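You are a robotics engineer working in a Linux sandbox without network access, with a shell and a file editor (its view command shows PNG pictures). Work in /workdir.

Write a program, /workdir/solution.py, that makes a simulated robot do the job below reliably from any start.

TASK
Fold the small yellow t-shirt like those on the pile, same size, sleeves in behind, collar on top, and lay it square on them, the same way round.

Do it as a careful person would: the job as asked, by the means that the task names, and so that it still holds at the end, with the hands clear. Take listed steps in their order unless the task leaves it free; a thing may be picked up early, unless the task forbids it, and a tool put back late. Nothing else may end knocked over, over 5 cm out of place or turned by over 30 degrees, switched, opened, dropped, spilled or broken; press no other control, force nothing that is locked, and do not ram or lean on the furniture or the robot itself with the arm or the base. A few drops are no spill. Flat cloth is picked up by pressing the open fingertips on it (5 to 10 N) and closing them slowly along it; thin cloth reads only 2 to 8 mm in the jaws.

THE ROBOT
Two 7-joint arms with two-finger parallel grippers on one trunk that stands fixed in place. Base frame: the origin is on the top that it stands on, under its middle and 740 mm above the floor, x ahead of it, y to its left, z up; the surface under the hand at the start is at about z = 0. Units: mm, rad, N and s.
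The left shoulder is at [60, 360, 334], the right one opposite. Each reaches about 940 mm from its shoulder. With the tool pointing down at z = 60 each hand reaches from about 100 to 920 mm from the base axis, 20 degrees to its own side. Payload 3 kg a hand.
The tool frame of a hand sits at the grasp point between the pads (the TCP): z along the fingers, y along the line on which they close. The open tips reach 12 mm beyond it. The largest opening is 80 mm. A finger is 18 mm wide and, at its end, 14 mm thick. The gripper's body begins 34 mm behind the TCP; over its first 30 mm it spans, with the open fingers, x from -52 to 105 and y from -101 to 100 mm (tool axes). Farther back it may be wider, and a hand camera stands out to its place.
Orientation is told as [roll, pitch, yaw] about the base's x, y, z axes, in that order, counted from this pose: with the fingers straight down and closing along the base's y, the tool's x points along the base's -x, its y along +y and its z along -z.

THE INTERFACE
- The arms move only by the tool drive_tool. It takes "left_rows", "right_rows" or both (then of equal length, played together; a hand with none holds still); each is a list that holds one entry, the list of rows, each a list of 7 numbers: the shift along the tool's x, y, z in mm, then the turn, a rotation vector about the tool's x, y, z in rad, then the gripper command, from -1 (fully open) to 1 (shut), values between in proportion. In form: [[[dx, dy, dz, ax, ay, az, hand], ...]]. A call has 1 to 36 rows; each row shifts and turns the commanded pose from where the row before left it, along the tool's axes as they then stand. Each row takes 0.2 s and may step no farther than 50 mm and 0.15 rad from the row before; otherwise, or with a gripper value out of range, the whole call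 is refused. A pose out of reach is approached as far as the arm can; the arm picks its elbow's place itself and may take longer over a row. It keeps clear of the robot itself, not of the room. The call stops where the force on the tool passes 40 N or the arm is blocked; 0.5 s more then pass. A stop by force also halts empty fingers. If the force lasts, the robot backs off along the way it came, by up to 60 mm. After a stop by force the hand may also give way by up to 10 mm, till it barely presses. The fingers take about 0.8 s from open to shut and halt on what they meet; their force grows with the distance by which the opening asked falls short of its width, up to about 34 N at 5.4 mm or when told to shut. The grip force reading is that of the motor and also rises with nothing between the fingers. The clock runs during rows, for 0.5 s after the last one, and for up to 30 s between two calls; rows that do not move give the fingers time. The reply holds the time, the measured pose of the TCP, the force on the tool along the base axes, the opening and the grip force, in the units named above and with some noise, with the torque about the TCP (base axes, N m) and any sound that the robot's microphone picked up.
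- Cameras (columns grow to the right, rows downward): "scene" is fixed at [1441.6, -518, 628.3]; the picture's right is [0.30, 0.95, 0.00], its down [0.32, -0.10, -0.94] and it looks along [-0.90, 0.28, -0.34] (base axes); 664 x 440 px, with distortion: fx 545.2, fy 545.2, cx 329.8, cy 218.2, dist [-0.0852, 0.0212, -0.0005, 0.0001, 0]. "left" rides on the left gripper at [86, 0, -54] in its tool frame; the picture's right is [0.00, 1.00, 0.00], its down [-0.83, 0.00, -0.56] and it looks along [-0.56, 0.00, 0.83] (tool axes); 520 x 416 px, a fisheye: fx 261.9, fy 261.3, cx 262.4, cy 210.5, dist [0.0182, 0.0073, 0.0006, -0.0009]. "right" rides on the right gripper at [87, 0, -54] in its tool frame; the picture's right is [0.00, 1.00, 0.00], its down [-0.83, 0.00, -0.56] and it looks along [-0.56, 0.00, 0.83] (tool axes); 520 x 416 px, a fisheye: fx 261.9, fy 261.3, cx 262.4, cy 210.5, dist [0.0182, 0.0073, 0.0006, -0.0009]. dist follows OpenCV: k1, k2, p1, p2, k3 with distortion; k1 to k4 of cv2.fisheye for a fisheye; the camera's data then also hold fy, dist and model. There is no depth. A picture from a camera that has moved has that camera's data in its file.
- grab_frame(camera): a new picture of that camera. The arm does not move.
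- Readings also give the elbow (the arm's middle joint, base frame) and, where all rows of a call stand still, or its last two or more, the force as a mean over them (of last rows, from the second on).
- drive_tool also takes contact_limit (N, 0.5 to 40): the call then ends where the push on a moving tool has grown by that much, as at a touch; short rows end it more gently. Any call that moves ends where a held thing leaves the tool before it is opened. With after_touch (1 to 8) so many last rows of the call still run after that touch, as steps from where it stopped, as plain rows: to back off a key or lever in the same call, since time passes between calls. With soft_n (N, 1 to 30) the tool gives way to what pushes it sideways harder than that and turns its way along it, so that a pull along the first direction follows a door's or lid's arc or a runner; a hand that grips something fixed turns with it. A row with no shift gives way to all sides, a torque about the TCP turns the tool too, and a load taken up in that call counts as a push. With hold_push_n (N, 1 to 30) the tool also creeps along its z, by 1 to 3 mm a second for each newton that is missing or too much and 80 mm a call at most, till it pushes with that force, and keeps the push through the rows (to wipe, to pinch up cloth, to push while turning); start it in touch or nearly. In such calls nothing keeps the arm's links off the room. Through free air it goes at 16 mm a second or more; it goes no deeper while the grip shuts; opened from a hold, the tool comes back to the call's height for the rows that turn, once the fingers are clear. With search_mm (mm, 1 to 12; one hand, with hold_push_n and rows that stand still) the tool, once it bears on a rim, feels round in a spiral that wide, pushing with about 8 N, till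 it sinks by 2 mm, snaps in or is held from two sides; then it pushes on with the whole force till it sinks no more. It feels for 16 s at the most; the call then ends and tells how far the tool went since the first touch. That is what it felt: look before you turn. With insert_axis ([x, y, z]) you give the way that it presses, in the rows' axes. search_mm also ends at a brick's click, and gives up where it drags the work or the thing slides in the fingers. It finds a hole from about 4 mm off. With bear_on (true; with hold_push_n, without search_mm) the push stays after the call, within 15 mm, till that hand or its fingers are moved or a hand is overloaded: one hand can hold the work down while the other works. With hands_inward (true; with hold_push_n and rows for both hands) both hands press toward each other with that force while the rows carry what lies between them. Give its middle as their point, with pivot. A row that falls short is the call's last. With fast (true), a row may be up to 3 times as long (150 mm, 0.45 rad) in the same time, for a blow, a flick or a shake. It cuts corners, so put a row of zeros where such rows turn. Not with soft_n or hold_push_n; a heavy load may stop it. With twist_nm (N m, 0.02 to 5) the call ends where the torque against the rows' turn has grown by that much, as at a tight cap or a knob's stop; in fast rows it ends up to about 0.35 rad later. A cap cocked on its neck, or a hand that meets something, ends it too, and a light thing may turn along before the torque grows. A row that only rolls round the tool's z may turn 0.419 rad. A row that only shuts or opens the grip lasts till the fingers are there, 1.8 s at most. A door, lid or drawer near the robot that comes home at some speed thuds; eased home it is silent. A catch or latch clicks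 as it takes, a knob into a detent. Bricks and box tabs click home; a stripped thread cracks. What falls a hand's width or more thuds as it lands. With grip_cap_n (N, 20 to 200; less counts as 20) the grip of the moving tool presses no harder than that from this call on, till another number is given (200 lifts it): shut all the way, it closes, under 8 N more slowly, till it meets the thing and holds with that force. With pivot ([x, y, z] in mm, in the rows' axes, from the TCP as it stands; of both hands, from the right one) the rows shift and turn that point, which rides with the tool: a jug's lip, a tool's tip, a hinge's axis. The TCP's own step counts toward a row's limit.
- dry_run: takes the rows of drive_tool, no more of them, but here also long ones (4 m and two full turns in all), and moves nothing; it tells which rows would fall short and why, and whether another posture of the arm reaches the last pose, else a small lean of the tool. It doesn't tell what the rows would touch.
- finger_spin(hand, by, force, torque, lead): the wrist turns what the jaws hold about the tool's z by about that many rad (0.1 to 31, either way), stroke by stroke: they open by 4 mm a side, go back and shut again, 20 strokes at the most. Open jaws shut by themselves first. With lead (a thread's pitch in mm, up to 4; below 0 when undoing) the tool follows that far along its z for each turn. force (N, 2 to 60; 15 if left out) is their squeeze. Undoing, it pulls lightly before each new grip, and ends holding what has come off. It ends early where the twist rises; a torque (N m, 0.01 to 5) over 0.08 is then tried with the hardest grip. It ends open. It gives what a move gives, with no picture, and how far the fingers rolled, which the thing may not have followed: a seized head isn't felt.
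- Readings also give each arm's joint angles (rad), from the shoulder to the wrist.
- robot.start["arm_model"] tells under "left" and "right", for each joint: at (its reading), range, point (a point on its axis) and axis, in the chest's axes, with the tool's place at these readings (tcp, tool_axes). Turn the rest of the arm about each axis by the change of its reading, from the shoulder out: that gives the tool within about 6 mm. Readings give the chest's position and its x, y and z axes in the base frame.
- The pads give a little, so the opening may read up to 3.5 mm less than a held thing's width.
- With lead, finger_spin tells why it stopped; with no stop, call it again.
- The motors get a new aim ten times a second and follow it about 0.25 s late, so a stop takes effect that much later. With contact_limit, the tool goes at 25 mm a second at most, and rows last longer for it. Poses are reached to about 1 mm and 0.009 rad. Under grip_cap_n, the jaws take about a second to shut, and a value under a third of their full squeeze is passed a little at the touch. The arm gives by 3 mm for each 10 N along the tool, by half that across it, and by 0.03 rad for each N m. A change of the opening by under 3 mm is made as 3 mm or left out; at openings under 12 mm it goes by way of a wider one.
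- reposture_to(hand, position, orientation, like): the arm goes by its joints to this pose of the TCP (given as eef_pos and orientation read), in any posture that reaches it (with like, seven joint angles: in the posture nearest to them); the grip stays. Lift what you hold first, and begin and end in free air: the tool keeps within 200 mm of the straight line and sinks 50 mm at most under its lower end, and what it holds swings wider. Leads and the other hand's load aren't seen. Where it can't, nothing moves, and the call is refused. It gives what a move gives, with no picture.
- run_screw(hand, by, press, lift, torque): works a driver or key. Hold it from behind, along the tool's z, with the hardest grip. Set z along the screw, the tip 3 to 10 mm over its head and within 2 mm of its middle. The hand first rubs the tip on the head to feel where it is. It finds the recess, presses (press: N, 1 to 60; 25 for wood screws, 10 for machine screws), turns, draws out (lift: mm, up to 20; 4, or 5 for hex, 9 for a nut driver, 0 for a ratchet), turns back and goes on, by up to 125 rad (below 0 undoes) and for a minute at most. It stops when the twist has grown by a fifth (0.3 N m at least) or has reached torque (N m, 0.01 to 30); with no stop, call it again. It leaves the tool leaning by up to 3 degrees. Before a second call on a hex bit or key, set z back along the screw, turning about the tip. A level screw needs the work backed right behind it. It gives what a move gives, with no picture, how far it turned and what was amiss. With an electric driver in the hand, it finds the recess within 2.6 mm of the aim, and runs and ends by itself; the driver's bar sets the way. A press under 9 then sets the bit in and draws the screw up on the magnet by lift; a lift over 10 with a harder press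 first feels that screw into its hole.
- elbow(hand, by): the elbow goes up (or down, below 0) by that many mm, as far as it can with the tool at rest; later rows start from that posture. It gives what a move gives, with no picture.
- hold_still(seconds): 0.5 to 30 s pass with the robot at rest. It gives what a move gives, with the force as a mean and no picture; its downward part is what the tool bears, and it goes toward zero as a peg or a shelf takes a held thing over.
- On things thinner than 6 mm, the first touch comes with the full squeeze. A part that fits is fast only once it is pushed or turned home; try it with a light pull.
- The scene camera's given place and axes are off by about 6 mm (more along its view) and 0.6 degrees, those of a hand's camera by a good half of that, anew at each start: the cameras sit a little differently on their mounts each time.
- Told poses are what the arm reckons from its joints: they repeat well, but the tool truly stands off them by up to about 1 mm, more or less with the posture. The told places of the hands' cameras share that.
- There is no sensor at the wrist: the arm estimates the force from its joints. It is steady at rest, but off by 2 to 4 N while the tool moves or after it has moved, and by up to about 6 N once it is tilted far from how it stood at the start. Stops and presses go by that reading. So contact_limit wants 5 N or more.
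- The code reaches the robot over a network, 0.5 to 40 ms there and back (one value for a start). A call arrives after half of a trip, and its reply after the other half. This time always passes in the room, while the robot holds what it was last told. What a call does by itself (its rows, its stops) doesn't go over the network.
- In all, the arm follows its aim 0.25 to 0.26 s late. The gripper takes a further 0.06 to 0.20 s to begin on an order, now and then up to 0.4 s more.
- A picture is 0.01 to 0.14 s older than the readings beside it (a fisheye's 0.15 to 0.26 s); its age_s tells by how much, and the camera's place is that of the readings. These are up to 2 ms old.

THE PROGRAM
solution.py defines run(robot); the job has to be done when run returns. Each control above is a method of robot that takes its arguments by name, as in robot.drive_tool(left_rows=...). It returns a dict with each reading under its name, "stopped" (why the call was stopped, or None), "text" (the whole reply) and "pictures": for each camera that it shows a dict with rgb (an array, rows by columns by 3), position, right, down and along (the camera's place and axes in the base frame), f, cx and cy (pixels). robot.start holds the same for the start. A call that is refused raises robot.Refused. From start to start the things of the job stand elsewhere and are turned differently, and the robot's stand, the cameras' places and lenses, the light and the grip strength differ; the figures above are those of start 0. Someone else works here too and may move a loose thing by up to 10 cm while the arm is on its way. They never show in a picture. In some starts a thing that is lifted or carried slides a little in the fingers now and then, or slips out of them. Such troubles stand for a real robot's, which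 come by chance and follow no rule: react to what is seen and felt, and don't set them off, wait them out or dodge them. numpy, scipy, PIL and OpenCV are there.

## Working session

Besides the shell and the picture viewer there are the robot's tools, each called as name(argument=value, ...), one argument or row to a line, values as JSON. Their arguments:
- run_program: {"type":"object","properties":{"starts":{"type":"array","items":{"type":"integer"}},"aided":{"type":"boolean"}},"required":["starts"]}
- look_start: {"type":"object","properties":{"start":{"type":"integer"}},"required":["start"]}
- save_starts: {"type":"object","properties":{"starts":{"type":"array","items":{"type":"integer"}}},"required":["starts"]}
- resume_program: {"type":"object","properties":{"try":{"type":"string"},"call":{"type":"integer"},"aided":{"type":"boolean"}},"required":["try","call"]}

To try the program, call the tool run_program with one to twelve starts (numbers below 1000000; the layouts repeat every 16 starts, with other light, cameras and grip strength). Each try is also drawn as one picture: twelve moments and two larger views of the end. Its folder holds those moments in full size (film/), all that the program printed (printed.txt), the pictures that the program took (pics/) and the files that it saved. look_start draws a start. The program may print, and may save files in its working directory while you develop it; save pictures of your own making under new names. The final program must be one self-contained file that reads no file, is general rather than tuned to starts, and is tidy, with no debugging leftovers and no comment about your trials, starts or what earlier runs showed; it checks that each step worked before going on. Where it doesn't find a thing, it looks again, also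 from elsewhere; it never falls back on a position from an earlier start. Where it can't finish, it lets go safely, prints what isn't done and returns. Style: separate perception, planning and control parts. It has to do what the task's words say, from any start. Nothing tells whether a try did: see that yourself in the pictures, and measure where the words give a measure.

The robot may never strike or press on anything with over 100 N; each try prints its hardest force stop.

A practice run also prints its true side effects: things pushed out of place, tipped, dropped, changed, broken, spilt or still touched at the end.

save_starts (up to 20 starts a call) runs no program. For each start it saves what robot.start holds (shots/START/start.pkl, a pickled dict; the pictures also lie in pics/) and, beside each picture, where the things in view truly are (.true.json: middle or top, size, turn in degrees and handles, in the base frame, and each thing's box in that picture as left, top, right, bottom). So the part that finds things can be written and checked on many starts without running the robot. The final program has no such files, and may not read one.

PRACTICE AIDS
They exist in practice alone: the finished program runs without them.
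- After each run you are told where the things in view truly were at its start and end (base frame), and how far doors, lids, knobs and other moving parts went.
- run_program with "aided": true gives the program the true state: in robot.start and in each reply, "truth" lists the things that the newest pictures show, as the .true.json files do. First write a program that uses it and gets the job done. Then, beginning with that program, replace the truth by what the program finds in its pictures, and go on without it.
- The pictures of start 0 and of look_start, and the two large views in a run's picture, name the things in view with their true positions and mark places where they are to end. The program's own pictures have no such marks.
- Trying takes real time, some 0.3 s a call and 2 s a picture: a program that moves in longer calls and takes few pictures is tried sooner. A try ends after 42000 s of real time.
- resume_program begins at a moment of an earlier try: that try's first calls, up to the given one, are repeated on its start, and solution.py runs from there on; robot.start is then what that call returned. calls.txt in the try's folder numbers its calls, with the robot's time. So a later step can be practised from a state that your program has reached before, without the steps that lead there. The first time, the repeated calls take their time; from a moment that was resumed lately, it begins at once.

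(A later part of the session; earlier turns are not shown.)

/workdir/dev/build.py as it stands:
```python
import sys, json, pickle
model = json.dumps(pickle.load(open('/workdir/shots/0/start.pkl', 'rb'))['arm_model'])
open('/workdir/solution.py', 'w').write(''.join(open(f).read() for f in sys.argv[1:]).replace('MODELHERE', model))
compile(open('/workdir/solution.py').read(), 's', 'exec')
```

```bash
cd /workdir; cat src/25_pattern.py src/30_planning.py
```

```text
# ---------------------------------------------------------------- perception: the shirt's pattern

HALF_PATTERN = np.array([(0, 0), (155, 0), (152, 244), (188, 236), (239, 306), (148, 380), (62, 411), (51, 420),
                         (32, 408), (0, 403)], float)       # across from the middle line, up from the hem
PATTERN = np.vstack([HALF_PATTERN, HALF_PATTERN[-2:0:-1] * [-1, 1]])
CHEST = np.array([0.0, 220.0])


def mirrored(points, origin, normal):
    """Folds the points that lie beyond a line back over it."""
    return points - 2 * np.maximum((points - origin) @ normal, 0)[..., None] * normal


class Shape:
    """A region of the table: its outline with outward normals, and the distance from it (negative inside).
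    Beyond x = front the region may go on unseen."""

    def __init__(self, mask, front=np.inf, origin=None, step=7.0):
        self.mask, self.front = mask, front
        self.origin = np.array([BOX[0], BOX[2]], float) if origin is None else origin
        ring = max(cv2.findContours(mask.astype(np.uint8), cv2.RETR_EXTERNAL, cv2.CHAIN_APPROX_NONE)[0], key=len)
        ring = ndimage.gaussian_filter1d(ring[:, 0, ::-1] * RES + self.origin, 1.0, axis=0, mode="wrap")
        if cross2(ring, np.roll(ring, -1, 0)).sum() < 0:
            ring = ring[::-1]
        run = np.r_[0, np.cumsum(norm(np.roll(ring, -1, 0) - ring))]
        along = np.linspace(0, run[-1], max(int(run[-1] / step), 8), endpoint=False)
        self.edge = np.column_stack([np.interp(along, run[:-1], ring[:, k]) for k in (0, 1)])
        self.normals = turned(unit(np.roll(self.edge, -1, 0) - np.roll(self.edge, 1, 0)), -np.pi / 2)
        self.step = step
        outside, inside = (cv2.distanceTransform(m.astype(np.uint8), cv2.DIST_L2, 5) for m in (~mask, mask))
        self.field = RES * np.where(mask, 0.5 - inside, outside - 0.5)
        self.slope = unit(np.dstack(np.gradient(cv2.GaussianBlur(self.field, (0, 0), 2.0))))
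        self.points = np.argwhere(mask) * RES + self.origin
        self.sparse = np.argwhere(mask[::7, ::7]) * 7 * RES + self.origin
        self.area = len(self.points) * RES ** 2
        self.centre = self.points.mean(0)

    def cells(self, points):
        cell = np.clip(np.round((points - self.origin) / RES).astype(int), 0, np.array(self.mask.shape) - 1)
        return cell[..., 0], cell[..., 1]

    def distance(self, points):
        return self.field[self.cells(np.minimum(points, [self.front - 4, np.inf]))]

    def agreement(self, points, normals, slack=7.0):
        """How well each point, with its normal, lies on the outline (0 to 1)."""
        cells = self.cells(points)
        facing = np.clip(((self.slope[cells] * normals).sum(-1) - 0.8) / 0.15, 0, 1)
        return facing * np.exp(-(self.field[cells] / slack) ** 2) * (points[..., 0] < self.front - 6)

    def inward(self, point, reach=45.0):
        return unit(self.points[norm(self.points - point) < reach].mean(0) - point)

    def sharpness(self, reach=40.0):
        """For each point of the outline: 0 where it runs straight, towards 1 at a tip."""
        covered = (norm(self.edge[:, None] - self.points[::3]) < reach).sum(1) * 3 * RES ** 2
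        return 1 - covered / (np.pi * reach ** 2 / 2)

    def creases(self, count=3):
        """The longest straight stretches of the hull, as (point, outward normal)."""
        hull = cv2.approxPolyDP(cv2.convexHull(self.edge.astype(np.float32)), 14, True)[:, 0].astype(float)
        sides = np.roll(hull, -1, 0) - hull
        lines = []
        for k in np.argsort(-norm(sides) * (hull[:, 0] + sides[:, 0] / 2 < self.front - 10))[:count]:
            normal = unit(perp(sides[k]))
            normal *= np.sign(normal @ (hull[k] + sides[k] / 2 - self.centre))
            share = (self.edge - hull[k]) @ sides[k] / (sides[k] @ sides[k])
            depth = ((self.edge - hull[k]) @ normal)[(share > 0.1) & (share < 0.9) & (self.normals @ normal > 0.5)]
            lines.append((hull[k] + normal * (4 + (np.median(depth) if len(depth) else 0)), normal))
        return lines


def pattern_shape():
    origin = np.array([-400.0, -180.0])
    mask = np.zeros((400, 400), np.uint8)
    cv2.fillPoly(mask, [np.round((PATTERN - origin)[:, ::-1] / RES * 8).astype(np.int32)], 1, shift=3)
    return Shape(mask > 0, origin=origin)


SHIRT = pattern_shape()


class Lie:
    """How the shirt lies: the place of its pattern, and the line along which a part is folded back."""

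    def __init__(self, shape, angle, chest, crease):
        self.shape, self.angle, self.chest, self.crease = shape, angle, chest, crease
        origin, normal = crease
        spread, normals = self.spread(SHIRT.edge), turned(SHIRT.normals, angle)
        self.beyond = (spread - origin) @ normal
        flap = self.beyond > 0
        self.edge = mirrored(spread, origin, normal)
        self.normals = normals - 2 * (flap * (normals @ normal))[:, None] * normal
        self.seen = shape.agreement(self.edge, self.normals, np.where(flap, 12.0, 7.0)) * (np.abs(self.beyond) > 12)
        body = self.spread(SHIRT.sparse)
        self.flap_share = np.mean((body - origin) @ normal > 0)
        self.missing = np.clip((shape.distance(mirrored(body, origin, normal)) - 4) / 12, 0, 1).mean()
        extra = np.minimum(SHIRT.distance(self.pattern(shape.sparse)), SHIRT.distance(self.pattern(self.image(shape.sparse))))
        self.extra = np.clip((extra - 4) / 12, 0, 1).sum() / len(SHIRT.sparse)
        self.score = SHIRT.step * (self.seen * np.where(flap, 0.4, 1.0)).sum() - 1500 * self.missing - 5000 * self.extra

    def spread(self, pattern_points):
        return self.chest + turned(np.asarray(pattern_points, float) - CHEST, self.angle)

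    def pattern(self, points):
        return CHEST + turned(points - self.chest, -self.angle)

    def image(self, points):
        origin, normal = self.crease
        return points - 2 * ((points - origin) @ normal)[..., None] * normal


def pattern_places(shape, count=40):
    """Places of the pattern that share much of their outline with a shape: by votes, then refined."""
    angles, cell, size = np.radians(np.arange(0, 360, 5)), 10.0, 80
    votes = np.zeros((len(angles), size, size), np.float32)
    for k, angle in enumerate(angles):
        mine, theirs = np.nonzero((shape.normals @ turned(SHIRT.normals, angle).T > 0.95)
                                  & (shape.edge[:, :1] < shape.front - 6))
        shift = shape.edge[mine] - turned(SHIRT.edge - CHEST, angle)[theirs] - shape.centre
        index = np.clip(np.round(shift / cell).astype(int) + size // 2, 0, size - 1)
        votes[k] = np.bincount(index[:, 0] * size + index[:, 1], minlength=size * size).reshape(size, size)
    votes = ndimage.gaussian_filter(votes, (0.4, 0.7, 0.7), mode="wrap")
    peaks = np.argwhere((votes == ndimage.maximum_filter(votes, 3, mode="wrap")) & (votes > 2))
    peaks = peaks[np.argsort(-votes[tuple(peaks.T)])[:3 * count]]
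    angle, chest = angles[peaks[:, 0]], shape.centre + (peaks[:, 1:] - size // 2) * cell
    for slack in (14.0, 12.0, 9.0, 7.0, 7.0):
        arm, normals = turned(SHIRT.edge - CHEST, angle[:, None]), turned(SHIRT.normals, angle[:, None])
        weight = shape.agreement(chest[:, None] + arm, normals, slack)
        rows = np.dstack([normals, cross2(arm, normals) / 200])
        step = np.linalg.solve(np.einsum("nk,nki,nkj->nij", weight, rows, rows) + 0.3 * np.eye(3),
                               -np.einsum("nk,nki->ni", weight * shape.distance(chest[:, None] + arm), rows)[..., None])
        chest, angle = chest + step[:, :2, 0], angle + step[:, 2, 0] / 200
    covered = (shape.distance(chest[:, None] + turned(SHIRT.sparse - CHEST, angle[:, None])) < 4).mean(1)
    best = np.argsort(-(SHIRT.step * weight.sum(1) + 1000 * covered))[:count]
    return zip(angle[best], chest[best])


def fit_shirt(shape):
    creases = shape.creases()
    lies = [Lie(shape, angle, chest, crease) for angle, chest in pattern_places(shape) for crease in creases]
    return max(lies, key=lambda lie: lie.score, default=None)


# ---------------------------------------------------------------- planning: where to take hold

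INSET = 20.0                # how far inside the outline a pinch is set
EDGE_ROOM = 32.0            # ... and how far from the table's edge
FOLD_LINE = np.array([(108.0, 14.0), (108.0, 378.0)])


def corners(shape):
    """Places to pinch at the tips of an outline, as (point, sharpness, whether the tip hangs over the edge)."""
    sharpness = shape.sharpness()
    rank = sharpness.copy()
    rank[cv2.convexHull(shape.edge.astype(np.float32), returnPoints=False)[:, 0]] += 0.1
    tips, places = [], []
    for i in np.argsort(-rank):
        if rank[i] > 0.14 and all(norm(shape.edge[i] - shape.edge[j]) > 40 for j in tips):
            tips.append(i)
    limit = shape.front - EDGE_ROOM
    for i in tips:
        point = shape.edge[i] + INSET * shape.inward(shape.edge[i])
        if point[0] <= limit:
            places.append((point, sharpness[i], 0.0))
        else:
            rim = shape.edge[np.argmin(norm(shape.edge - point) + 1e4 * (shape.edge[:, 0] > limit))]
            places.append((np.minimum(rim + INSET * shape.inward(rim), [limit, np.inf]), 0.0, 1.0))
    return places


def opening_pairs(shape, held):
    """Pairs of tips, the most promising first."""
    places, rated = corners(shape), []
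    for i, (a, sharp_a, cut_a) in enumerate(places):
        for b, sharp_b, cut_b in places[:i]:
            span = norm(a - b)
            if span < 110:
                continue
            line = (b - a) / span
            out = perp(line) * np.sign((a - shape.centre) @ perp(line))
            along = (shape.edge - a) @ line
            beyond = np.mean((shape.sparse - a) @ out > 18)
            over = max(-along.min(), 0) + max(along.max() - span, 0)
            fresh = max(min([norm(p - h) for h in held] + [200]) for p in (a, b))
            rated.append((min(span, 380) / 300 - 3 * beyond - over / 400 + 0.5 * min(sharp_a, sharp_b) + fresh / 300
                          + 0.2 * out[0], a, b))
    return [(a, b) for _, a, b in sorted(rated, key=lambda r: -r[0])]


def fold_line_pairs(lie):
    """The ends of a lengthwise fold line, if they lie open on the table."""
    pairs = []
    for side in (1, -1):
        marks = FOLD_LINE * [side, 1]
        points = lie.spread(marks)
        open_ = (points - lie.crease[0]) @ lie.crease[1] < -30
        alone = SHIRT.distance(lie.pattern(lie.image(points))) > 22
        proved = [lie.seen[norm(SHIRT.edge - mark) < 50].mean() > 0.35 for mark in marks]
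        if np.all(open_ & alone & proved & (points[:, 0] < lie.shape.front - EDGE_ROOM + 8)):
            pairs.append(tuple(points))
    return sorted(pairs, key=lambda pair: -pair[0][0] - pair[1][0])


def nearest_x(y, span):
    """How near to the robot two hands can lay cloth down."""
    offsets = np.abs(np.abs(y + np.array([span, -span]) / 2) - SHOULDER["left"][1])
    return SHOULDER["left"][0] + max(np.sqrt(max(185 ** 2 - offsets.min() ** 2, 0)), 95)
```

```bash
cd /workdir; cat src/35_kinematics.py src/40_control.py
```

```text
# ---------------------------------------------------------------- planning: arm postures

MAST = np.array([-15.0, 0.0])
HAND_BODY = np.array([[x, y, z] for x in (-32, 32) for y, z in ((-101, -95), (-101, -38), (-55, -38), (55, -38), (101, -38),
                                                                (101, -95))] + [[108, 0, -40], [-54, 0, -34]], float)
HAND_BALLS = np.array([[0, -72, -68], [0, 0, -68], [0, 72, -68], [85, 0, -60], [0, 0, -140], [0, 0, -225]], float)
FOREARM_BALLS = ((0, 0), (0, 75), (0.3, 45), (0.6, 10), (1, 0))     # share of the way to the elbow, sideways bulge
BALL_RADII = np.array([34, 45, 34, 24, 48, 50, 52, 52, 56, 62, 72, 62, 62, 62, 62], float)
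HAND_PART, WRIST_PART, FOREARM_PART, UPPER_PART, ELBOW_BALL = slice(5), slice(8), slice(11), slice(11, None), 10
COLUMN_RADIUS, MAST_RADIUS = 63.0, 25.0
MAX_STEP, MAX_TURN, YAW_STEP, LEAN_STEP = 49.0, 0.148, 0.115, 0.09
LEAN_STEPS = np.array([(0, 0)] + [r * heading(k * np.pi / 4) for r in (0.03, LEAN_STEP) for k in range(8)])

Posture = namedtuple("Posture", "pos yaw lean frame gap joints balls")


def ball_gaps(a, radii_a, b, radii_b):
    return norm(a[:, :, None] - b[:, None]) - radii_a[:, None] - radii_b


def column_gap(hand, balls, radii):
    """How near balls come to the column that carries an arm."""
    offset = balls - SHOULDER[hand]
    return (np.hypot(norm(offset[..., :2]), np.maximum(offset[..., 2], 0)) - radii).min(1) - COLUMN_RADIUS


def pair_yaws(left, right):
    """Yaws that close the fingers across the line between two points, with both cameras on the outside."""
    angle = np.pi / 2 + wrap(angle_of(left - right) - np.pi / 2)
    return {"left": angle - np.pi, "right": angle}


def middle_yaw(hand, xy):
    return angle_of(np.asarray(xy[:2]) - SHOULDER[hand][:2]) - 0.6 * SIDE[hand]


def hand_yaw(hand, xy, closing):
    """Of the two yaws that close the fingers along a line, the one nearer the middle of the wrist's range."""
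    middle = middle_yaw(hand, xy)
    return middle + wrap(angle_of(closing) - np.pi / 2 - middle, np.pi)


class Chain:
    """One arm's kinematics, to foresee its postures. The methods work on many postures at once."""

    def __init__(self, hand, model, chest):
        self.hand = hand
        self.rest = np.array(model["at"])
        self.points = np.array(model["point"]) + chest
        self.axes = unit(model["axis"])
        self.tcp = np.array(model["tcp"]) + chest
        self.frame = Rotation.from_matrix(np.array(model["tool_axes"]).T).as_matrix()
        self.range = np.array(model["range"])

    def forward(self, joints):
        steps = Rotation.from_rotvec(((joints - self.rest)[..., None] * self.axes).reshape(-1, 3)).as_matrix()
        steps = steps.reshape(-1, 7, 3, 3)
        turn, shift, points, axes = np.tile(np.eye(3), (len(joints), 1, 1)), 0.0, [], []
        for i in range(7):
            points.append(turn @ self.points[i] + shift)
            axes.append(turn @ self.axes[i])
            turn = turn @ steps[:, i]
            shift = points[i] - turn @ self.points[i]
        return turn @ self.tcp + shift, turn @ self.frame, np.stack(points, 1), np.stack(axes, 1)

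    def step(self, joints, pos, frames, shares=(0.5, 1.0, 1.0), held=()):
        """Joint angles for poses near by, with the least joint motion."""
        for share in shares:
            p, f, points, axes = self.forward(joints)
            jac = np.concatenate([np.cross(axes, p[:, None] - points) / 1000, axes], 2)
            jac[:, held] = 0
            turn = Rotation.from_matrix(frames @ f.transpose(0, 2, 1)).as_rotvec()
            error = share * np.concatenate([(pos - p) / 1000, turn], 1)[..., None]
            change = jac @ np.linalg.solve(jac.transpose(0, 2, 1) @ jac + 1e-4 * np.eye(6), error)
            joints = joints + change[..., 0]
        return joints

    def upright(self, pos, frame, yaw):
        """Joint angles for a pose, with the elbow in the upright plane through the shoulder."""
        side = -SIDE[self.hand]
        bearing = angle_of((pos - 200 * frame[:, 2] - SHOULDER[self.hand])[:2])
        seed = np.array([[side * bearing, -0.1, 0, 2.1, 0, 1.2, side * (bearing - yaw)]])
        joints = self.step(seed, pos, frame[None], shares=[0.2] * 6 + [0.5] * 6 + [1.0] * 3, held=[2])[0]
        return np.clip(joints, *self.range.T)

    def body(self, joints):
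        """The TCP, the corners of the hand, and balls that cover the arm from the hand to the shoulder."""
        pos, frames, points, axes = self.forward(joints)
        shoulder, wrist, elbow, bulge = SHOULDER[self.hand], points[:, 5], points[:, 3], -SIDE[self.hand] * axes[:, 5]
        arm = [wrist + (elbow - wrist) * share + bulge * out for share, out in FOREARM_BALLS]
        arm += [shoulder + (points[:, 2] - shoulder) * share for share in (0.7, 0.35)]
        arm += [shoulder + axes[:, 1] * out for out in (-55, 55)]
        corners, balls = (pos[:, None] + local @ frames.transpose(0, 2, 1) for local in (HAND_BODY, HAND_BALLS))
        return pos, corners, np.concatenate([balls, np.stack(arm, 1)], 1)

    def strains(self, joints, pos, other, room):
        """The arm's balls, and how near it comes to each of its limits: 0 is easy, 1 is too near."""
        tcp, corners, balls = self.body(joints)
        gaps = ball_gaps(balls, BALL_RADII, other.balls[None], BALL_RADII)
        gaps[:, HAND_PART, HAND_PART] += 18
        wrist, forearm = ((balls[:, part], BALL_RADII[part]) for part in (WRIST_PART, FOREARM_PART))
        trunk = np.min([ball_gaps(*wrist, balls[:, UPPER_PART], BALL_RADII[UPPER_PART]).min((1, 2)),
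                        column_gap(self.hand, *wrist), column_gap(OTHER[self.hand], *forearm) - 15,
                        *(column_gap(hand, corners, 16.0) for hand in HANDS),
                        (norm(balls[..., :2] - MAST) - BALL_RADII).min(1) - MAST_RADIUS], 0)
        ground = (corners[..., 2] - room.ground(corners[..., :2])).min(1)
        margin = np.minimum(joints - self.range[:, 0], self.range[:, 1] - joints).min(1)
        return balls, np.maximum(np.column_stack([
            (62 - gaps.min((1, 2))) / 50, (45 - trunk) / 40, (24 - ground) / 18, (0.25 - margin) / 0.24,
            (1.0 - joints[:, 3]) / 0.55, (-60 - balls[:, ELBOW_BALL, 0]) / 85, (norm(tcp - pos) - 5) / 8,
            (np.abs(joints[:, 2]) - 0.5) / 1.0, (np.abs(joints[:, 4]) - 1.0) / 1.2]), 0)

    def advance(self, now, pos, yaw, gap, lean, level, other, room):
        """The posture one row on, with the lean that suits the arm best, and its greatest strain."""
        wish = lean - now.lean
        steps = np.vstack([LEAN_STEPS, wish * min(1, LEAN_STEP / max(norm(wish), 1e-9))])
        frames = rpy(yaw=yaw) @ Rotation.from_rotvec(np.column_stack([now.lean + steps, 0 * steps[:, 0]])).as_matrix()
        joints = self.step(np.tile(now.joints, (len(steps), 1)), pos, frames)
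        balls, strains = self.strains(joints, pos, other, room)
        roll = 1 + 200 * level * np.exp(-(max(pos[2] - 40, 0) / 70) ** 2)
        cost = (steps - wish) ** 2 @ [roll, 1] + 0.3 * (steps ** 2).sum(1) + 3 * (strains ** 2).sum(1)
        best = np.argmin(cost + 1e6 * (Rotation.from_matrix(now.frame.T @ frames).magnitude() > MAX_TURN))
        return Posture(pos, yaw, now.lean + steps[best], frames[best], gap, joints[best], balls[best]), strains[best].max()


def plan_rows(chains, room, start, ways, speed, level):
    """Postures, row by row, through waypoints; and the greatest strain on the way.
    ways holds for each hand the same number of dicts of pos, yaw, gap and lean; what is left out stays."""
    now, rows, worst, leaning = dict(start), {h: [] for h in ways}, 0.0, False
    for count, points in enumerate(zip(*ways.values()), 1):
        points = dict(zip(ways, points))
        begin = {h: np.r_[now[h].pos, now[h].yaw] for h in ways}
        shift = {h: np.r_[w.get("pos", now[h].pos), w.get("yaw", now[h].yaw)] - begin[h] for h, w in points.items()}
        step = min(0.2 * min(w.get("speed", speed) for w in points.values()), MAX_STEP)
        needed = np.ceil(max(max(norm(s[:3]) / step, abs(s[3]) / YAW_STEP, 1) for s in shift.values()) - 1e-6)
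        done, extra = 0.0, 8 if level and count == len(next(iter(ways.values()))) else 0
        while done < needed or (leaning and extra):
            extra -= done >= needed
            done, leaning = min(done + (1 / 3 if leaning else 1), needed), False
            for hand, w in points.items():
                pose, before = begin[hand] + shift[hand] * done / needed, now[hand]
                now[hand], strain = chains[hand].advance(before, pose[:3], pose[3], w.get("gap", before.gap),
                                                         w.get("lean", (0.0, 0.0)), level, now[OTHER[hand]], room)
                rows[hand].append(now[hand])
                worst = max(worst, strain)
                leaning |= norm(now[hand].lean - before.lean) > 0.08 and (strain > 0.4 or level and pose[2] < 60)
    return rows, max(worst, *(level * abs(now[h].lean[0] - w.get("lean", (0.0, 0.0))[0]) / 0.08 for h, w in points.items()))


# ---------------------------------------------------------------- control: the arms

MAX_ROWS = 36
SHUT = 0.0


class Arms:
    """Moves the hands through waypoints in the base frame."""

    def __init__(self, robot, room):
        self.robot, self.room = robot, room
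        self.state = dict(robot.start)
        chest = np.array(self.state["chest position"])
        self.chains = {h: Chain(h, robot.start["arm_model"][h], chest) for h in HANDS}
        self.aim = {}
        for hand in HANDS:
            self.take_reading(hand, SHUT if self.state[hand + "_grasp_force"] > 10 else self.width(hand))

    def pos(self, hand):
        return np.array(self.state[hand + "_eef_pos"], float)

    def width(self, hand):
        return self.state[hand + "_grip_width"]

    def force(self, hand):
        return np.array(self.state[hand + "_ft_force"], float)

    def joints(self, hand):
        return np.array(self.state[hand + "_joint angles"], float)

    def picture(self, camera):
        return self.robot.grab_frame(camera=camera)["pictures"][camera]

    def take_reading(self, hand, gap):
        """Goes on from where the hand truly is."""
        frame = rpy(*self.state[hand + "_orientation"])
        near = self.aim[hand].yaw if hand in self.aim else middle_yaw(hand, self.pos(hand))
        yaw = near + wrap(np.arctan2(frame[1, 0] + frame[0, 1], frame[0, 0] - frame[1, 1]) + np.pi - near)
        self.aim[hand] = Posture(self.pos(hand), yaw, turn_between(rpy(yaw=yaw), frame)[:2], frame, gap, None, None)

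    def postures(self):
        return {h: self.aim[h]._replace(joints=self.joints(h), balls=self.chains[h].body(self.joints(h)[None])[2][0])
                for h in HANDS}

    def plan(self, ways, speed=240.0, level=0, start=None):
        return plan_rows(self.chains, self.room, start or self.postures(), ways, speed, level)

    def move(self, ways, speed=240.0, level=0, most=1.0, **options):
        """Plays a way unless it strains an arm. With level, both fingertips end at the same height."""
        rows, strain = self.plan(ways, speed, level)
        if strain > most:
            raise Trouble("the arms cannot follow the way safely")
        count = len(next(iter(rows.values())))
        return all(self.drive({h: r[k:k + MAX_ROWS] for h, r in rows.items()}, **options)
                   for k in range(0, count, MAX_ROWS))

    def drive(self, postures, **options):
        rows = {}
        for hand, sequence in postures.items():
            listed = []
            for posture in sequence:
                last, self.aim[hand] = self.aim[hand], posture
                row = (*(last.frame.T @ (posture.pos - last.pos)), *turn_between(last.frame, posture.frame),
                       np.clip(1 - posture.gap / 40, -1, 1))
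                listed.append([float(v) for v in row])
            rows[hand + "_rows"] = [listed]
        self.state.update(self.robot.drive_tool(**rows, **options))
        arrived = not self.state["stopped"]
        for hand in postures:
            off = norm(self.aim[hand].pos - self.pos(hand))
            if off > 2.5 or options or self.state["stopped"]:
                self.take_reading(hand, self.aim[hand].gap)
            arrived &= off < 14
        return arrived

    def grip(self, hands, gap):
        return self.drive({h: [self.aim[h]._replace(gap=gap)] for h in hands})

    def travel(self, hand, pos, yaw, tilt=0.0):
        """Goes through free air by the joints, into the posture with the elbow on top."""
        pos, frame = np.asarray(pos, float), rpy(0, tilt, yaw)
        like = self.chains[hand].upright(pos, frame, yaw)
        try:
            self.state.update(self.robot.reposture_to(
                hand=hand, position=pos.tolist(), orientation=[0.0, tilt, float(wrap(yaw))], like=like.tolist()))
        except self.robot.Refused:
            return False
        self.aim[hand] = self.aim[hand]._replace(yaw=yaw)
        self.take_reading(hand, self.aim[hand].gap)
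        return norm(self.pos(hand) - pos) < 10

    def straighten(self, hand):
        """Brings the elbow back on top while the hand keeps its place."""
        self.state.update(self.robot.elbow(hand=hand, by=250))
```

```bash
cd /workdir; cat src/45_handling.py dev/dbg.py dev/b.sh
```

```text
# ---------------------------------------------------------------- control: handling cloth

LOOK_HEIGHT = 430.0
LAY_YAW = {"left": -np.pi / 2, "right": np.pi / 2}
PINCH_GAP = 44.0
PAIR_SPAN = 200.0           # two hands need this much room between their points
HOLDS_FROM = 1.2            # opening (mm) that shows cloth between shut fingers


def way(pos=None, **more):
    return more if pos is None else dict(more, pos=np.array(pos, float))


class Handling:
    """Looks, pinches and moves cloth; raises Trouble where a step falls short."""

    def __init__(self, arms):
        self.arms = arms

    def move(self, ways, **options):
        if not self.arms.move(ways, **options):
            raise Trouble("a move fell short: %s" % self.arms.state["stopped"])

    def look_ways(self, centre):
        return {h: [way((centre[0], centre[1] + 130 * SIDE[h], LOOK_HEIGHT), yaw=LAY_YAW[h], lean=(0, 0.1), gap=PINCH_GAP)]
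                for h in HANDS}

    def look(self, centre):
        """Both hands' pictures from above a place."""
        ways = self.look_ways(centre)
        if any(norm(self.arms.pos(h) - ways[h][0]["pos"]) > 5 for h in HANDS):
            self.move(ways)
        for hand in HANDS:
            if abs(self.arms.joints(hand)[2]) > 0.45:
                self.arms.straighten(hand)
        return [self.arms.picture(hand) for hand in HANDS]

    def approach(self, points, yaws, floor=0.0, gap=PINCH_GAP):
        return {h: [way(at(p, floor + 130), yaw=yaws[h], gap=gap), way(at(p, floor + 42))] for h, p in points.items()}

    def apart(self, points):
        """Where two hands stand once the right one has drawn its point aside to make room for the left."""
        line = points["right"] - points["left"]
        return dict(points, right=points["left"] + unit(line) * max(norm(line), PAIR_SPAN))

    def within_reach(self, pairs):
        """The first pair of points that the two hands can pinch and lift, as a point for each hand."""
        for a, b in pairs:
            for left, right in sorted(((a, b), (b, a)), key=lambda pair: pair[1][1] - pair[0][1]):
                if (left - right)[1] > -0.2 * norm(left - right):
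                    points, yaws = {"left": left, "right": right}, pair_yaws(left, right)
                    stages = [self.apart(points)] + [{"right": right}] * bool(norm(left - right) < PAIR_SPAN)
                    if all(self.can_pinch(stage, yaws) for stage in stages):
                        return points
        return None

    def can_pinch(self, points, yaws):
        ways = self.approach(points, yaws)
        return self.arms.plan({h: ways[h] + [way(at(points[h], 24))] for h in points}, level=1)[1] < 0.8

    def pinch(self, points, yaws, floor=0.0, gap=PINCH_GAP, beside=None):
        """Presses the open fingertips on the cloth and closes them along it. Gives the openings."""
        arms = self.arms
        self.move({**self.approach(points, yaws, floor, gap), **(beside or {})}, level=1)
        for hand, point in points.items():
            arms.drive({hand: [arms.aim[hand]._replace(pos=at(point, floor + z)) for z in range(37, 6, -5)]},
                       contact_limit=6)
        self.close(points, gap)
        return {h: arms.width(h) for h in points}

    def pinch_pair(self, points):
        yaws = pair_yaws(**points)
        if norm(points["left"] - points["right"]) >= PAIR_SPAN:
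            return self.pinch(points, yaws)
        self.pinch({"right": points["right"]}, yaws)
        aside = way(at(self.apart(points)["right"], 45))
        self.move({"right": [way(at(points["right"], 45)), aside]}, speed=150)
        return self.pinch({"left": points["left"]}, yaws, beside={"right": [aside, aside]})

    def close(self, hands, gap):
        arms = self.arms
        arms.drive({h: [arms.aim[h]._replace(pos=arms.aim[h].pos - [0, 0, 1.0], gap=g) for g in (gap, SHUT)] for h in hands})
        for _ in range(3):
            if max(arms.width(h) for h in hands) > 9:
                arms.grip(hands, SHUT)

    def holds(self, hands):
        return all(self.arms.width(h) > HOLDS_FROM for h in hands)

    def let_go(self, hands, then=None):
        """Opens the fingers and draws them up out of the cloth."""
        aim = self.arms.aim
        self.move({h: [way(gap=PINCH_GAP), way(aim[h].pos + [0, 0, 35], speed=110), way(aim[h].pos + [10, 0, 110])]
                   + (then[h] if then else []) for h in hands})

    def pair_ways(self, y, span, path):
        return {h: [way((x, y + SIDE[h] * span / 2, z), yaw=LAY_YAW[h]) for x, z in path] for h in HANDS}

    def lift(self, y, span, place):
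        ways = self.pair_ways(y, span, [place])
        self.move({h: [way(self.arms.aim[h].pos + [0, 0, 90], speed=200)] + ways[h] for h in HANDS})

    def pull(self):
        return self.arms.force("right")[1] - self.arms.force("left")[1]

    def stretch(self, y, span, place, most=470.0):
        """Draws the hands apart till the cloth between them is taut. Gives the span at which it just is."""
        pulls = []
        while span < most and self.holds(HANDS):
            span += 32
            self.move(self.pair_ways(y, span, [place]))
            pulls.append(self.pull())
            gain = pulls[-1] - np.clip(np.median(pulls[:-1] or [0]), -2, 2)
            if gain > 5:
                return span - 22 - 2.2 * gain
        return span - 20

    def lay(self, y, span, front, high, nearest=0.0):
        """Lowers the hanging cloth past the table's edge and draws it over the edge towards the robot."""
        for short, low in ((0, 24), (0, 45), (25, 45), (50, 45), (80, 60)):
            back = max(nearest_x(y, span), nearest) + short
            ways = self.pair_ways(y, span, [(front + 55, high), (front + 55, 290), (back + 155, 120), (back + 50, low + 30),
                                            (back, low)])
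            for point in ways["left"][-2:]:
                point["speed"] = 150
            if self.arms.plan(ways)[1] < 0.9:
                break
        self.move(ways)


import time, pickle, os
T0 = time.time()
import builtins


def print(*a, **k):
    k.pop('flush', None)
    with open('log.txt', 'a') as f:
        builtins.print(*a, file=f, **k)


LAST = {"truth": None, "calls": 0, "corners": None, "shot": 0}
MODEL = '''MODELHERE'''


class Spy:
    def __init__(self, robot):
        self._r = robot
        self.Refused = robot.Refused
        self.start = dict(robot.start)
        if "arm_model" not in self.start:
            import json
            self.start["arm_model"] = json.loads(MODEL)

    def __getattr__(self, name):
        f = getattr(self._r, name)

        def call(**kw):
            r = f(**kw)
            LAST["calls"] += 1
            if "time_s" in r:
                LAST["t"] = r["time_s"]
            if name == "grab_frame":
                LAST["truth"] = r.get("truth")
            if name == "elbow":
                h = kw["hand"]
                print("   ~", name, h, "t", r["time_s"], np.round(r[h + "_joint angles"], 1).tolist(), flush=True)
            if r.get("stopped") and not ("contact_limit" in kw and "as was asked" in r["stopped"]):
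                print("   !! #%d" % LAST["calls"], r["stopped"][:120], r["left_eef_pos"], r["right_eef_pos"], flush=True)
            for h in HANDS:
                if h + "_elbow" in r and name == "drive_tool" and r[h + "_elbow"][0] < -145:
                    print("   !! elbow", h, r[h + "_elbow"], flush=True)
            return r
        return call


_drive = Arms.drive


def drive(self, poses, **o):
    want = {h: p[-1].pos for h, p in poses.items()}
    ok = _drive(self, poses, **o)
    if not ok and not self.state["stopped"] and not o:
        print("   !! short #%d" % LAST["calls"], {h: (want[h].round().tolist(), self.pos(h).round().tolist(), np.round(self.state[h + "_joint angles"], 1).tolist()) for h in want}, flush=True)
        print("      ", [l for l in self.state["text"].split("\n") if not l.startswith(("left_", "right_", "chest", "time_s"))])
    return ok


Arms.drive = drive


def show(A, tag="", hands=HANDS):
    s = A.state
    print("%s #%d t=%.1f real=%.0f" % (tag, LAST["calls"], s["time_s"], time.time() - T0), *[f"{h[0]}: {np.round(s[h+'_eef_pos']).astype(int).tolist()} F{s[h+'_ft_force']} w{s[h+'_grip_width']}" for h in hands], flush=True)


PILES = {0:(284,188,60),1:(324,456,86),2:(343,318,113),3:(261,118,115),4:(291,416,117),5:(259,178,71),6:(299,481,85),7:(342,236,83),8:(258,98,123),9:(316,295,64),10:(310,245,77),11:(349,407,86),12:(304,263,90),13:(333,419,66),14:(313,217,83),15:(238,542,98)}


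def start_id(robot):
    table = {654: 0, 436: 1, 537: 2, 554: 3, 553: 4, 357: 6, 556: 8, 573: 9, 549: 10, 437: 11, 620: 12, 488: 13, 600: 14, 435: 15}
    p = robot.start["left_eef_pos"]
    if round(p[0]) in (484, 485):
        return 5 if p[1] < 100 else 7
    return table.get(round(p[0]), 0)


def truth(A=None, cam=None, say=True):
    if cam:
        A.picture(cam)
    for t in LAST["truth"] or []:
        if "yellow" in t["name"]:
            if say:
                print("   truth", np.round(t["own_corners"]).astype(int).tolist(), "neck", np.round(t["neck"]).astype(int).tolist(), "open", t["lies_open"], "top", t["top_z"], flush=True)
            return np.array(t["own_corners"] + [t["neck"]])


def snap(im, tag, mask=None, marks=(), corners=None, lines=()):
    im = np.ascontiguousarray(im.astype(np.uint8))
    if mask is not None and mask.any():
        cv2.drawContours(im, cv2.findContours(mask.astype(np.uint8), cv2.RETR_EXTERNAL, cv2.CHAIN_APPROX_NONE)[0], -1, (255, 255, 255), 1)
    cell = lambda p: tuple(int(round(v)) for v in ((np.array(p[:2]) - [BOX[0], BOX[2]]) / RES)[::-1])
    for p in marks:
        cv2.circle(im, cell(p), 4, (255, 0, 0), 2)
    for l in lines:
        cv2.polylines(im, [np.array([cell(p) for p in l])], True, (255, 0, 255), 1)
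    if corners is not None:
        for p, n in zip(corners, ("H1", "H2", "S1", "S2", "N")):
            cv2.circle(im, cell(p), 2, (0, 0, 0), -1)
            cv2.putText(im, n, cell(p), 0, 0.4, (0, 0, 0), 1)
    LAST["shot"] += 1
    cv2.imwrite("v%02d_%s.png" % (LAST["shot"], tag), im[:, :, ::-1])
cd /workdir; python3 dev/build.py src/[1-4]*.py dev/dbg.py "$@"; date
```

```bash
cd /workdir; cat dev/e13.py dev/e16.py
```

```text
def see(H, table, centre, tag):
    view = View(H.look(centre)); m = view.shirt(table); S = Shape(m, table.front); L = fit_shirt(S)
    LAST["snap"] = lambda marks=(): snap(view.rgb, tag + "_%d" % L.score, m, marks, truth(), [L.edge] if L.score > 0 else [])
    return view, S, L


def run(robot):
    sid = start_id(robot)
    var = [8, 15, 0, 2, 12, 4].index(sid)
    A = Arms(Spy(robot)); H = Handling(A)
    for h in HANDS:
        A.move({h: [way(at(A.pos(h), 400))]})
    A.travel("left", (400, 300, 440), 0, 0.3); A.travel("right", (400, -330, 440), 0, 0.3)
    A.grip(HANDS, PINCH_GAP)
    view = View([A.picture(h) for h in HANDS]); table = find_table(view)
    print("table", vars(table)); m = view.shirt(table); snap(view.rgb, "survey", m, corners=truth())
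    centre = Shape(m).centre
    pile = PILES[sid]
    if var == 4:
        p = np.array(pile[:2], float) + [90, 0]
        print("white", H.pinch({"left": p}, {"left": 0.0}, 42)); show(A, "white")
        A.move({"left": [way(at(p, 130))]}); show(A, "white up"); A.picture("scene"); A.picture("left")
        A.move({"left": [way(at(p, 62))]}); H.let_go(["left"])
    yw = 0 if pile[1] > 400 else -330
    held = []
    for n in range(5):
        try:
            view, S, L = see(H, table, (340, centre[1]), "p%d" % n)
            show(A, "look %d score %d flap %.2f" % (n, L.score, L.flap_share))
            span = None
            grips = H.within_reach(fold_line_pairs(L)) if L.score > 150 else None
            if grips:
                span = 368
            elif n == 0:
                T = truth(say=False); turn = angle_of(T[3, :2] - T[1, :2]) - angle_of([62, -102])
                want = [S.centre + turned(np.array(dict(A=(-100, -44), B=(-84, 72), C=(44, 108), D=(106, 36), F=(66, -110), G=(10, -104))[k], float), turn)
                        for k in ["FC", "FB", "GC", "AC", "FD", "GB"][var]]
                want = [S.edge[np.argmin(norm(S.edge - w))] for w in want]
                grips = H.within_reach([[w + 18 * S.inward(w) for w in want]] + opening_pairs(S, held))
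            else:
                grips = H.within_reach(opening_pairs(S, held))
            LAST["snap"](list(grips.values()) if grips else [])
            if not grips:
                print("no grips"); return
            H.pinch_pair(grips); show(A, "pinched span %s" % span)
            place = (430, 400 if span else 480)
            d = span or max(norm(grips["left"] - grips["right"]), PAIR_SPAN)
            if not H.holds(HANDS):
                d = 390
            H.lift(yw, d, place); show(A, "lifted")
            if not span:
                d = H.stretch(yw, d, place); show(A, "stretched %d" % d)
            truth(A, "scene")
            H.lay(yw, d, table.front, place[1] - 40); show(A, "laid")
            held = [A.pos(h)[:2] for h in HANDS]; centre = np.array([340, yw])
            H.let_go(HANDS, H.look_ways(centre))
        except Trouble as e:
            print("TROUBLE", e); show(A, "trouble")
            A.move({h: [way(at(A.pos(h), max(A.pos(h)[2], 200)))] for h in HANDS}, most=9)
            A.grip(HANDS, PINCH_GAP)
    see(H, table, centre, "end"); LAST["snap"]()


def see(H, table, centre, tag, height=4.0, fit=True):
    view = View(H.look(centre), height); m = view.shirt(table); S = Shape(m, table.front); L = fit_shirt(S) if fit else None
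    LAST["snap"] = lambda marks=(): snap(view.rgb, tag, None, marks, truth(), [L.edge] if L and L.score > 300 else [])
    return view, S, L


def box(S, u):
    (_, _), (a, b), ang = cv2.minAreaRect(S.edge.astype(np.float32))
    ang = angle_of(u) + wrap(np.radians(ang) - angle_of(u), np.pi / 2); u = heading(ang); v = perp(u)
    U, V = np.percentile(S.edge @ u, [7, 93]), np.percentile(S.edge @ v, [12, 88])
    print("   box", np.ptp(U).round(), np.ptp(V).round(), "full", np.ptp(S.edge @ u).round(), np.ptp(S.edge @ v).round(), "angle", np.degrees(ang).round(1), "centre", (U.mean() * u + V.mean() * v).round())
    return u, v, U, V


def pair(path, span, speed=None, gap=None, out=-.25):
    """path: (xy, z, angle, tilt)"""
    more = dict(speed=speed) if speed else {}
    if gap: more["gap"] = gap
    return {h: [way(at(p + SIDE[h] * span / 2 * heading(a), z), yaw=a - np.pi * (h == "left"), lean=(SIDE[h] * t, out), **more) for p, z, a, t in path] for h in HANDS}


def press(H, force, gap, deeper=1.0):
    A = H.arms
    for hand in HANDS:
        aim = A.aim[hand]; axis = aim.frame[:, 2]
        A.drive({hand: [aim._replace(pos=aim.pos + axis * d) for d in np.arange(5, (aim.pos[2] - 6) / -axis[2], 5)]}, contact_limit=force)
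    show(A, "touched")
    A.drive({h: [A.aim[h]._replace(pos=A.aim[h].pos - [0, 0, deeper], gap=g) for g in (gap, SHUT)] for h in HANDS}); show(A, "closed")
    for _ in range(2):
        if max(A.width(h) for h in HANDS) > 9:
            A.grip(HANDS, SHUT); show(A, "again")


def go(H, ways, **o):
    rows, s = H.arms.plan(ways, level=o.get("level", 0))
    if s > 1.25: raise Trouble("strain %.2f" % s)
    H.arms.move(ways, most=1.25, **o)
    print("   strain %.2f" % s, *["%s q%s real%s" % (h[0], rows[h][-1].joints.round(1)[[0, 2, 4]], H.arms.joints(h).round(1)[[0, 2, 4]]) for h in rows])


def leave(H, back):
    A = H.arms; aim = A.aim
    go(H, {h: [way(gap=30, lean=aim[h].lean), way(aim[h].pos + at(back, 22), speed=110, lean=aim[h].lean), way(aim[h].pos + at(back, 130), lean=(0, aim[h].lean[1]))] for h in HANDS})


def zpass(H, L, table, y):
    A = H.arms; side = 1 if (L.spread([100, 200]) - L.spread([0, 200]))[0] > 0 else -1
    pts = sorted((L.spread([v * side, u]) for v, u in ((90, 14), (90, 384))), key=lambda p: -p[1]); LAST["snap"](pts)
    grips = dict(zip(HANDS, pts)); yaws = pair_yaws(**grips)
    go(H, {h: [way(at(grips[h], 130), yaw=yaws[h], gap=44), way(at(grips[h], 32))] for h in HANDS}, level=1)
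    press(H, 6, 44)
    P = lambda path, speed=None: pair([(np.array([x, y]), z, np.pi / 2, t) for x, z, t in path], 366, speed, out=0); xh = table.front - 40
    H.lift(y, 366, (430, 400)); show(A, "lifted")
    go(H, P([(table.front + 50, 370, 0), (table.front + 50, 230, 0), (xh - ZP[0][0], ZP[0][1], 0)])); show(A, "drawn"); A.picture("scene"); A.picture("right")
    go(H, P([(xh - a, z, t) for a, z, t in ZP[1:3]], 130)); A.picture("scene"); A.picture("right")
    go(H, P([(xh - a, z, t) for a, z, t in ZP[3:]], 130)); show(A, "laid"); A.picture("scene")
    leave(H, np.array([25., 0]))


def run(robot):
    room = Room(); room.table = table = Table(FRONT, -786, 700); p = PILES[SID]
    room.pile = pile = Pile(np.array(p[:2], float), np.radians(p[2] - 90), 229, 189, 42)
    A = Arms(Spy(robot), room); H = Handling(A); Y = np.array([0, 1.])
    for h in HANDS:
        A.aim[h] = A.aim[h]._replace(yaw=LAY_YAW[h] + wrap(A.aim[h].yaw - LAY_YAW[h]))
    try:
        if "Z" in STAGES:
            view, S, L = see(H, table, (340, -330), "preZ"); zpass(H, L, table, STATION)
        view, S, _ = see(H, table, (370, STATION), "strip", 10, False); A.picture("scene"); u, v, U, V = box(S, -Y)
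        g = u * (U[1] - 215) + v * V.mean(); span = min(np.ptp(V) - 40, 146); LAST["snap"]([g + v * span / 2, g - v * span / 2])
        if "U" in STAGES:
            a = angle_of(u) % (2 * np.pi) - np.pi / 2
            for h in HANDS: A.travel(h, A.pos(h), LAY_YAW[h], .1) if abs(A.joints(h)[2]) > .3 else 0
            go(H, pair([(g, 200, a, 0), (g, 42, a, 0)], span + 10, gap=50), level=1)
            press(H, 7, 50, 1.5); A.picture("scene"); g = (A.pos("left") + A.pos("right"))[:2] / 2
            go(H, pair([(g, 120, a, 0), (g + [0, 40], 320, a, 0)], span, 140)); show(A, "hung"); A.picture("scene"); A.picture("right")
            turn = pile.angle + np.pi / 2
            go(H, pair([(np.array([390, -40.]), 330, np.pi / 2, 0.2)], span)); A.picture("scene")
            go(H, pair([(pile.place(20), 340, turn, .6)], span, 200))
            for h in HANDS:
                if abs(A.joints(h)[2]) > .35: A.straighten(h)
            go(H, pair([(pile.place(-100), 290, turn, .75)], span, 120)); A.picture("scene"); A.picture("right")
            go(H, pair([(pile.place(s), z, turn, .7) for s, z in ((-95, 255), (-50, 215), (0, 170))], span, 100)); A.picture("scene"); A.picture("right")
            go(H, pair([(pile.place(s), z, turn, .7) for s, z in ((55, 118), (90, 85), (108, 74))], span, 100)); show(A, "put"); A.picture("scene")
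            leave(H, heading(pile.angle) * 28)
            A.move({"right": [way((400, -100, 430))], "left": [way((400, min(pile.centre[1] + 86, 420), 430))]})
            view = View([A.picture("left")], 62); A.picture("scene"); snap(view.rgb, "end", None, corners=truth(), lines=[pile.corners()])
            box(Shape(view.shirt(table)), heading(pile.angle)); print("pile", p)
    except Trouble as e:
        print("TROUBLE", e); show(A, "trouble")


SID, FRONT, STAGES, STATION = 12, 516, "ZU", -285
ZP = [(215, 190, 0), (150, 165, .3), (105, 105, .5), (70, 58, .6), (30, 36, .6), (0, 28, .6)]
```

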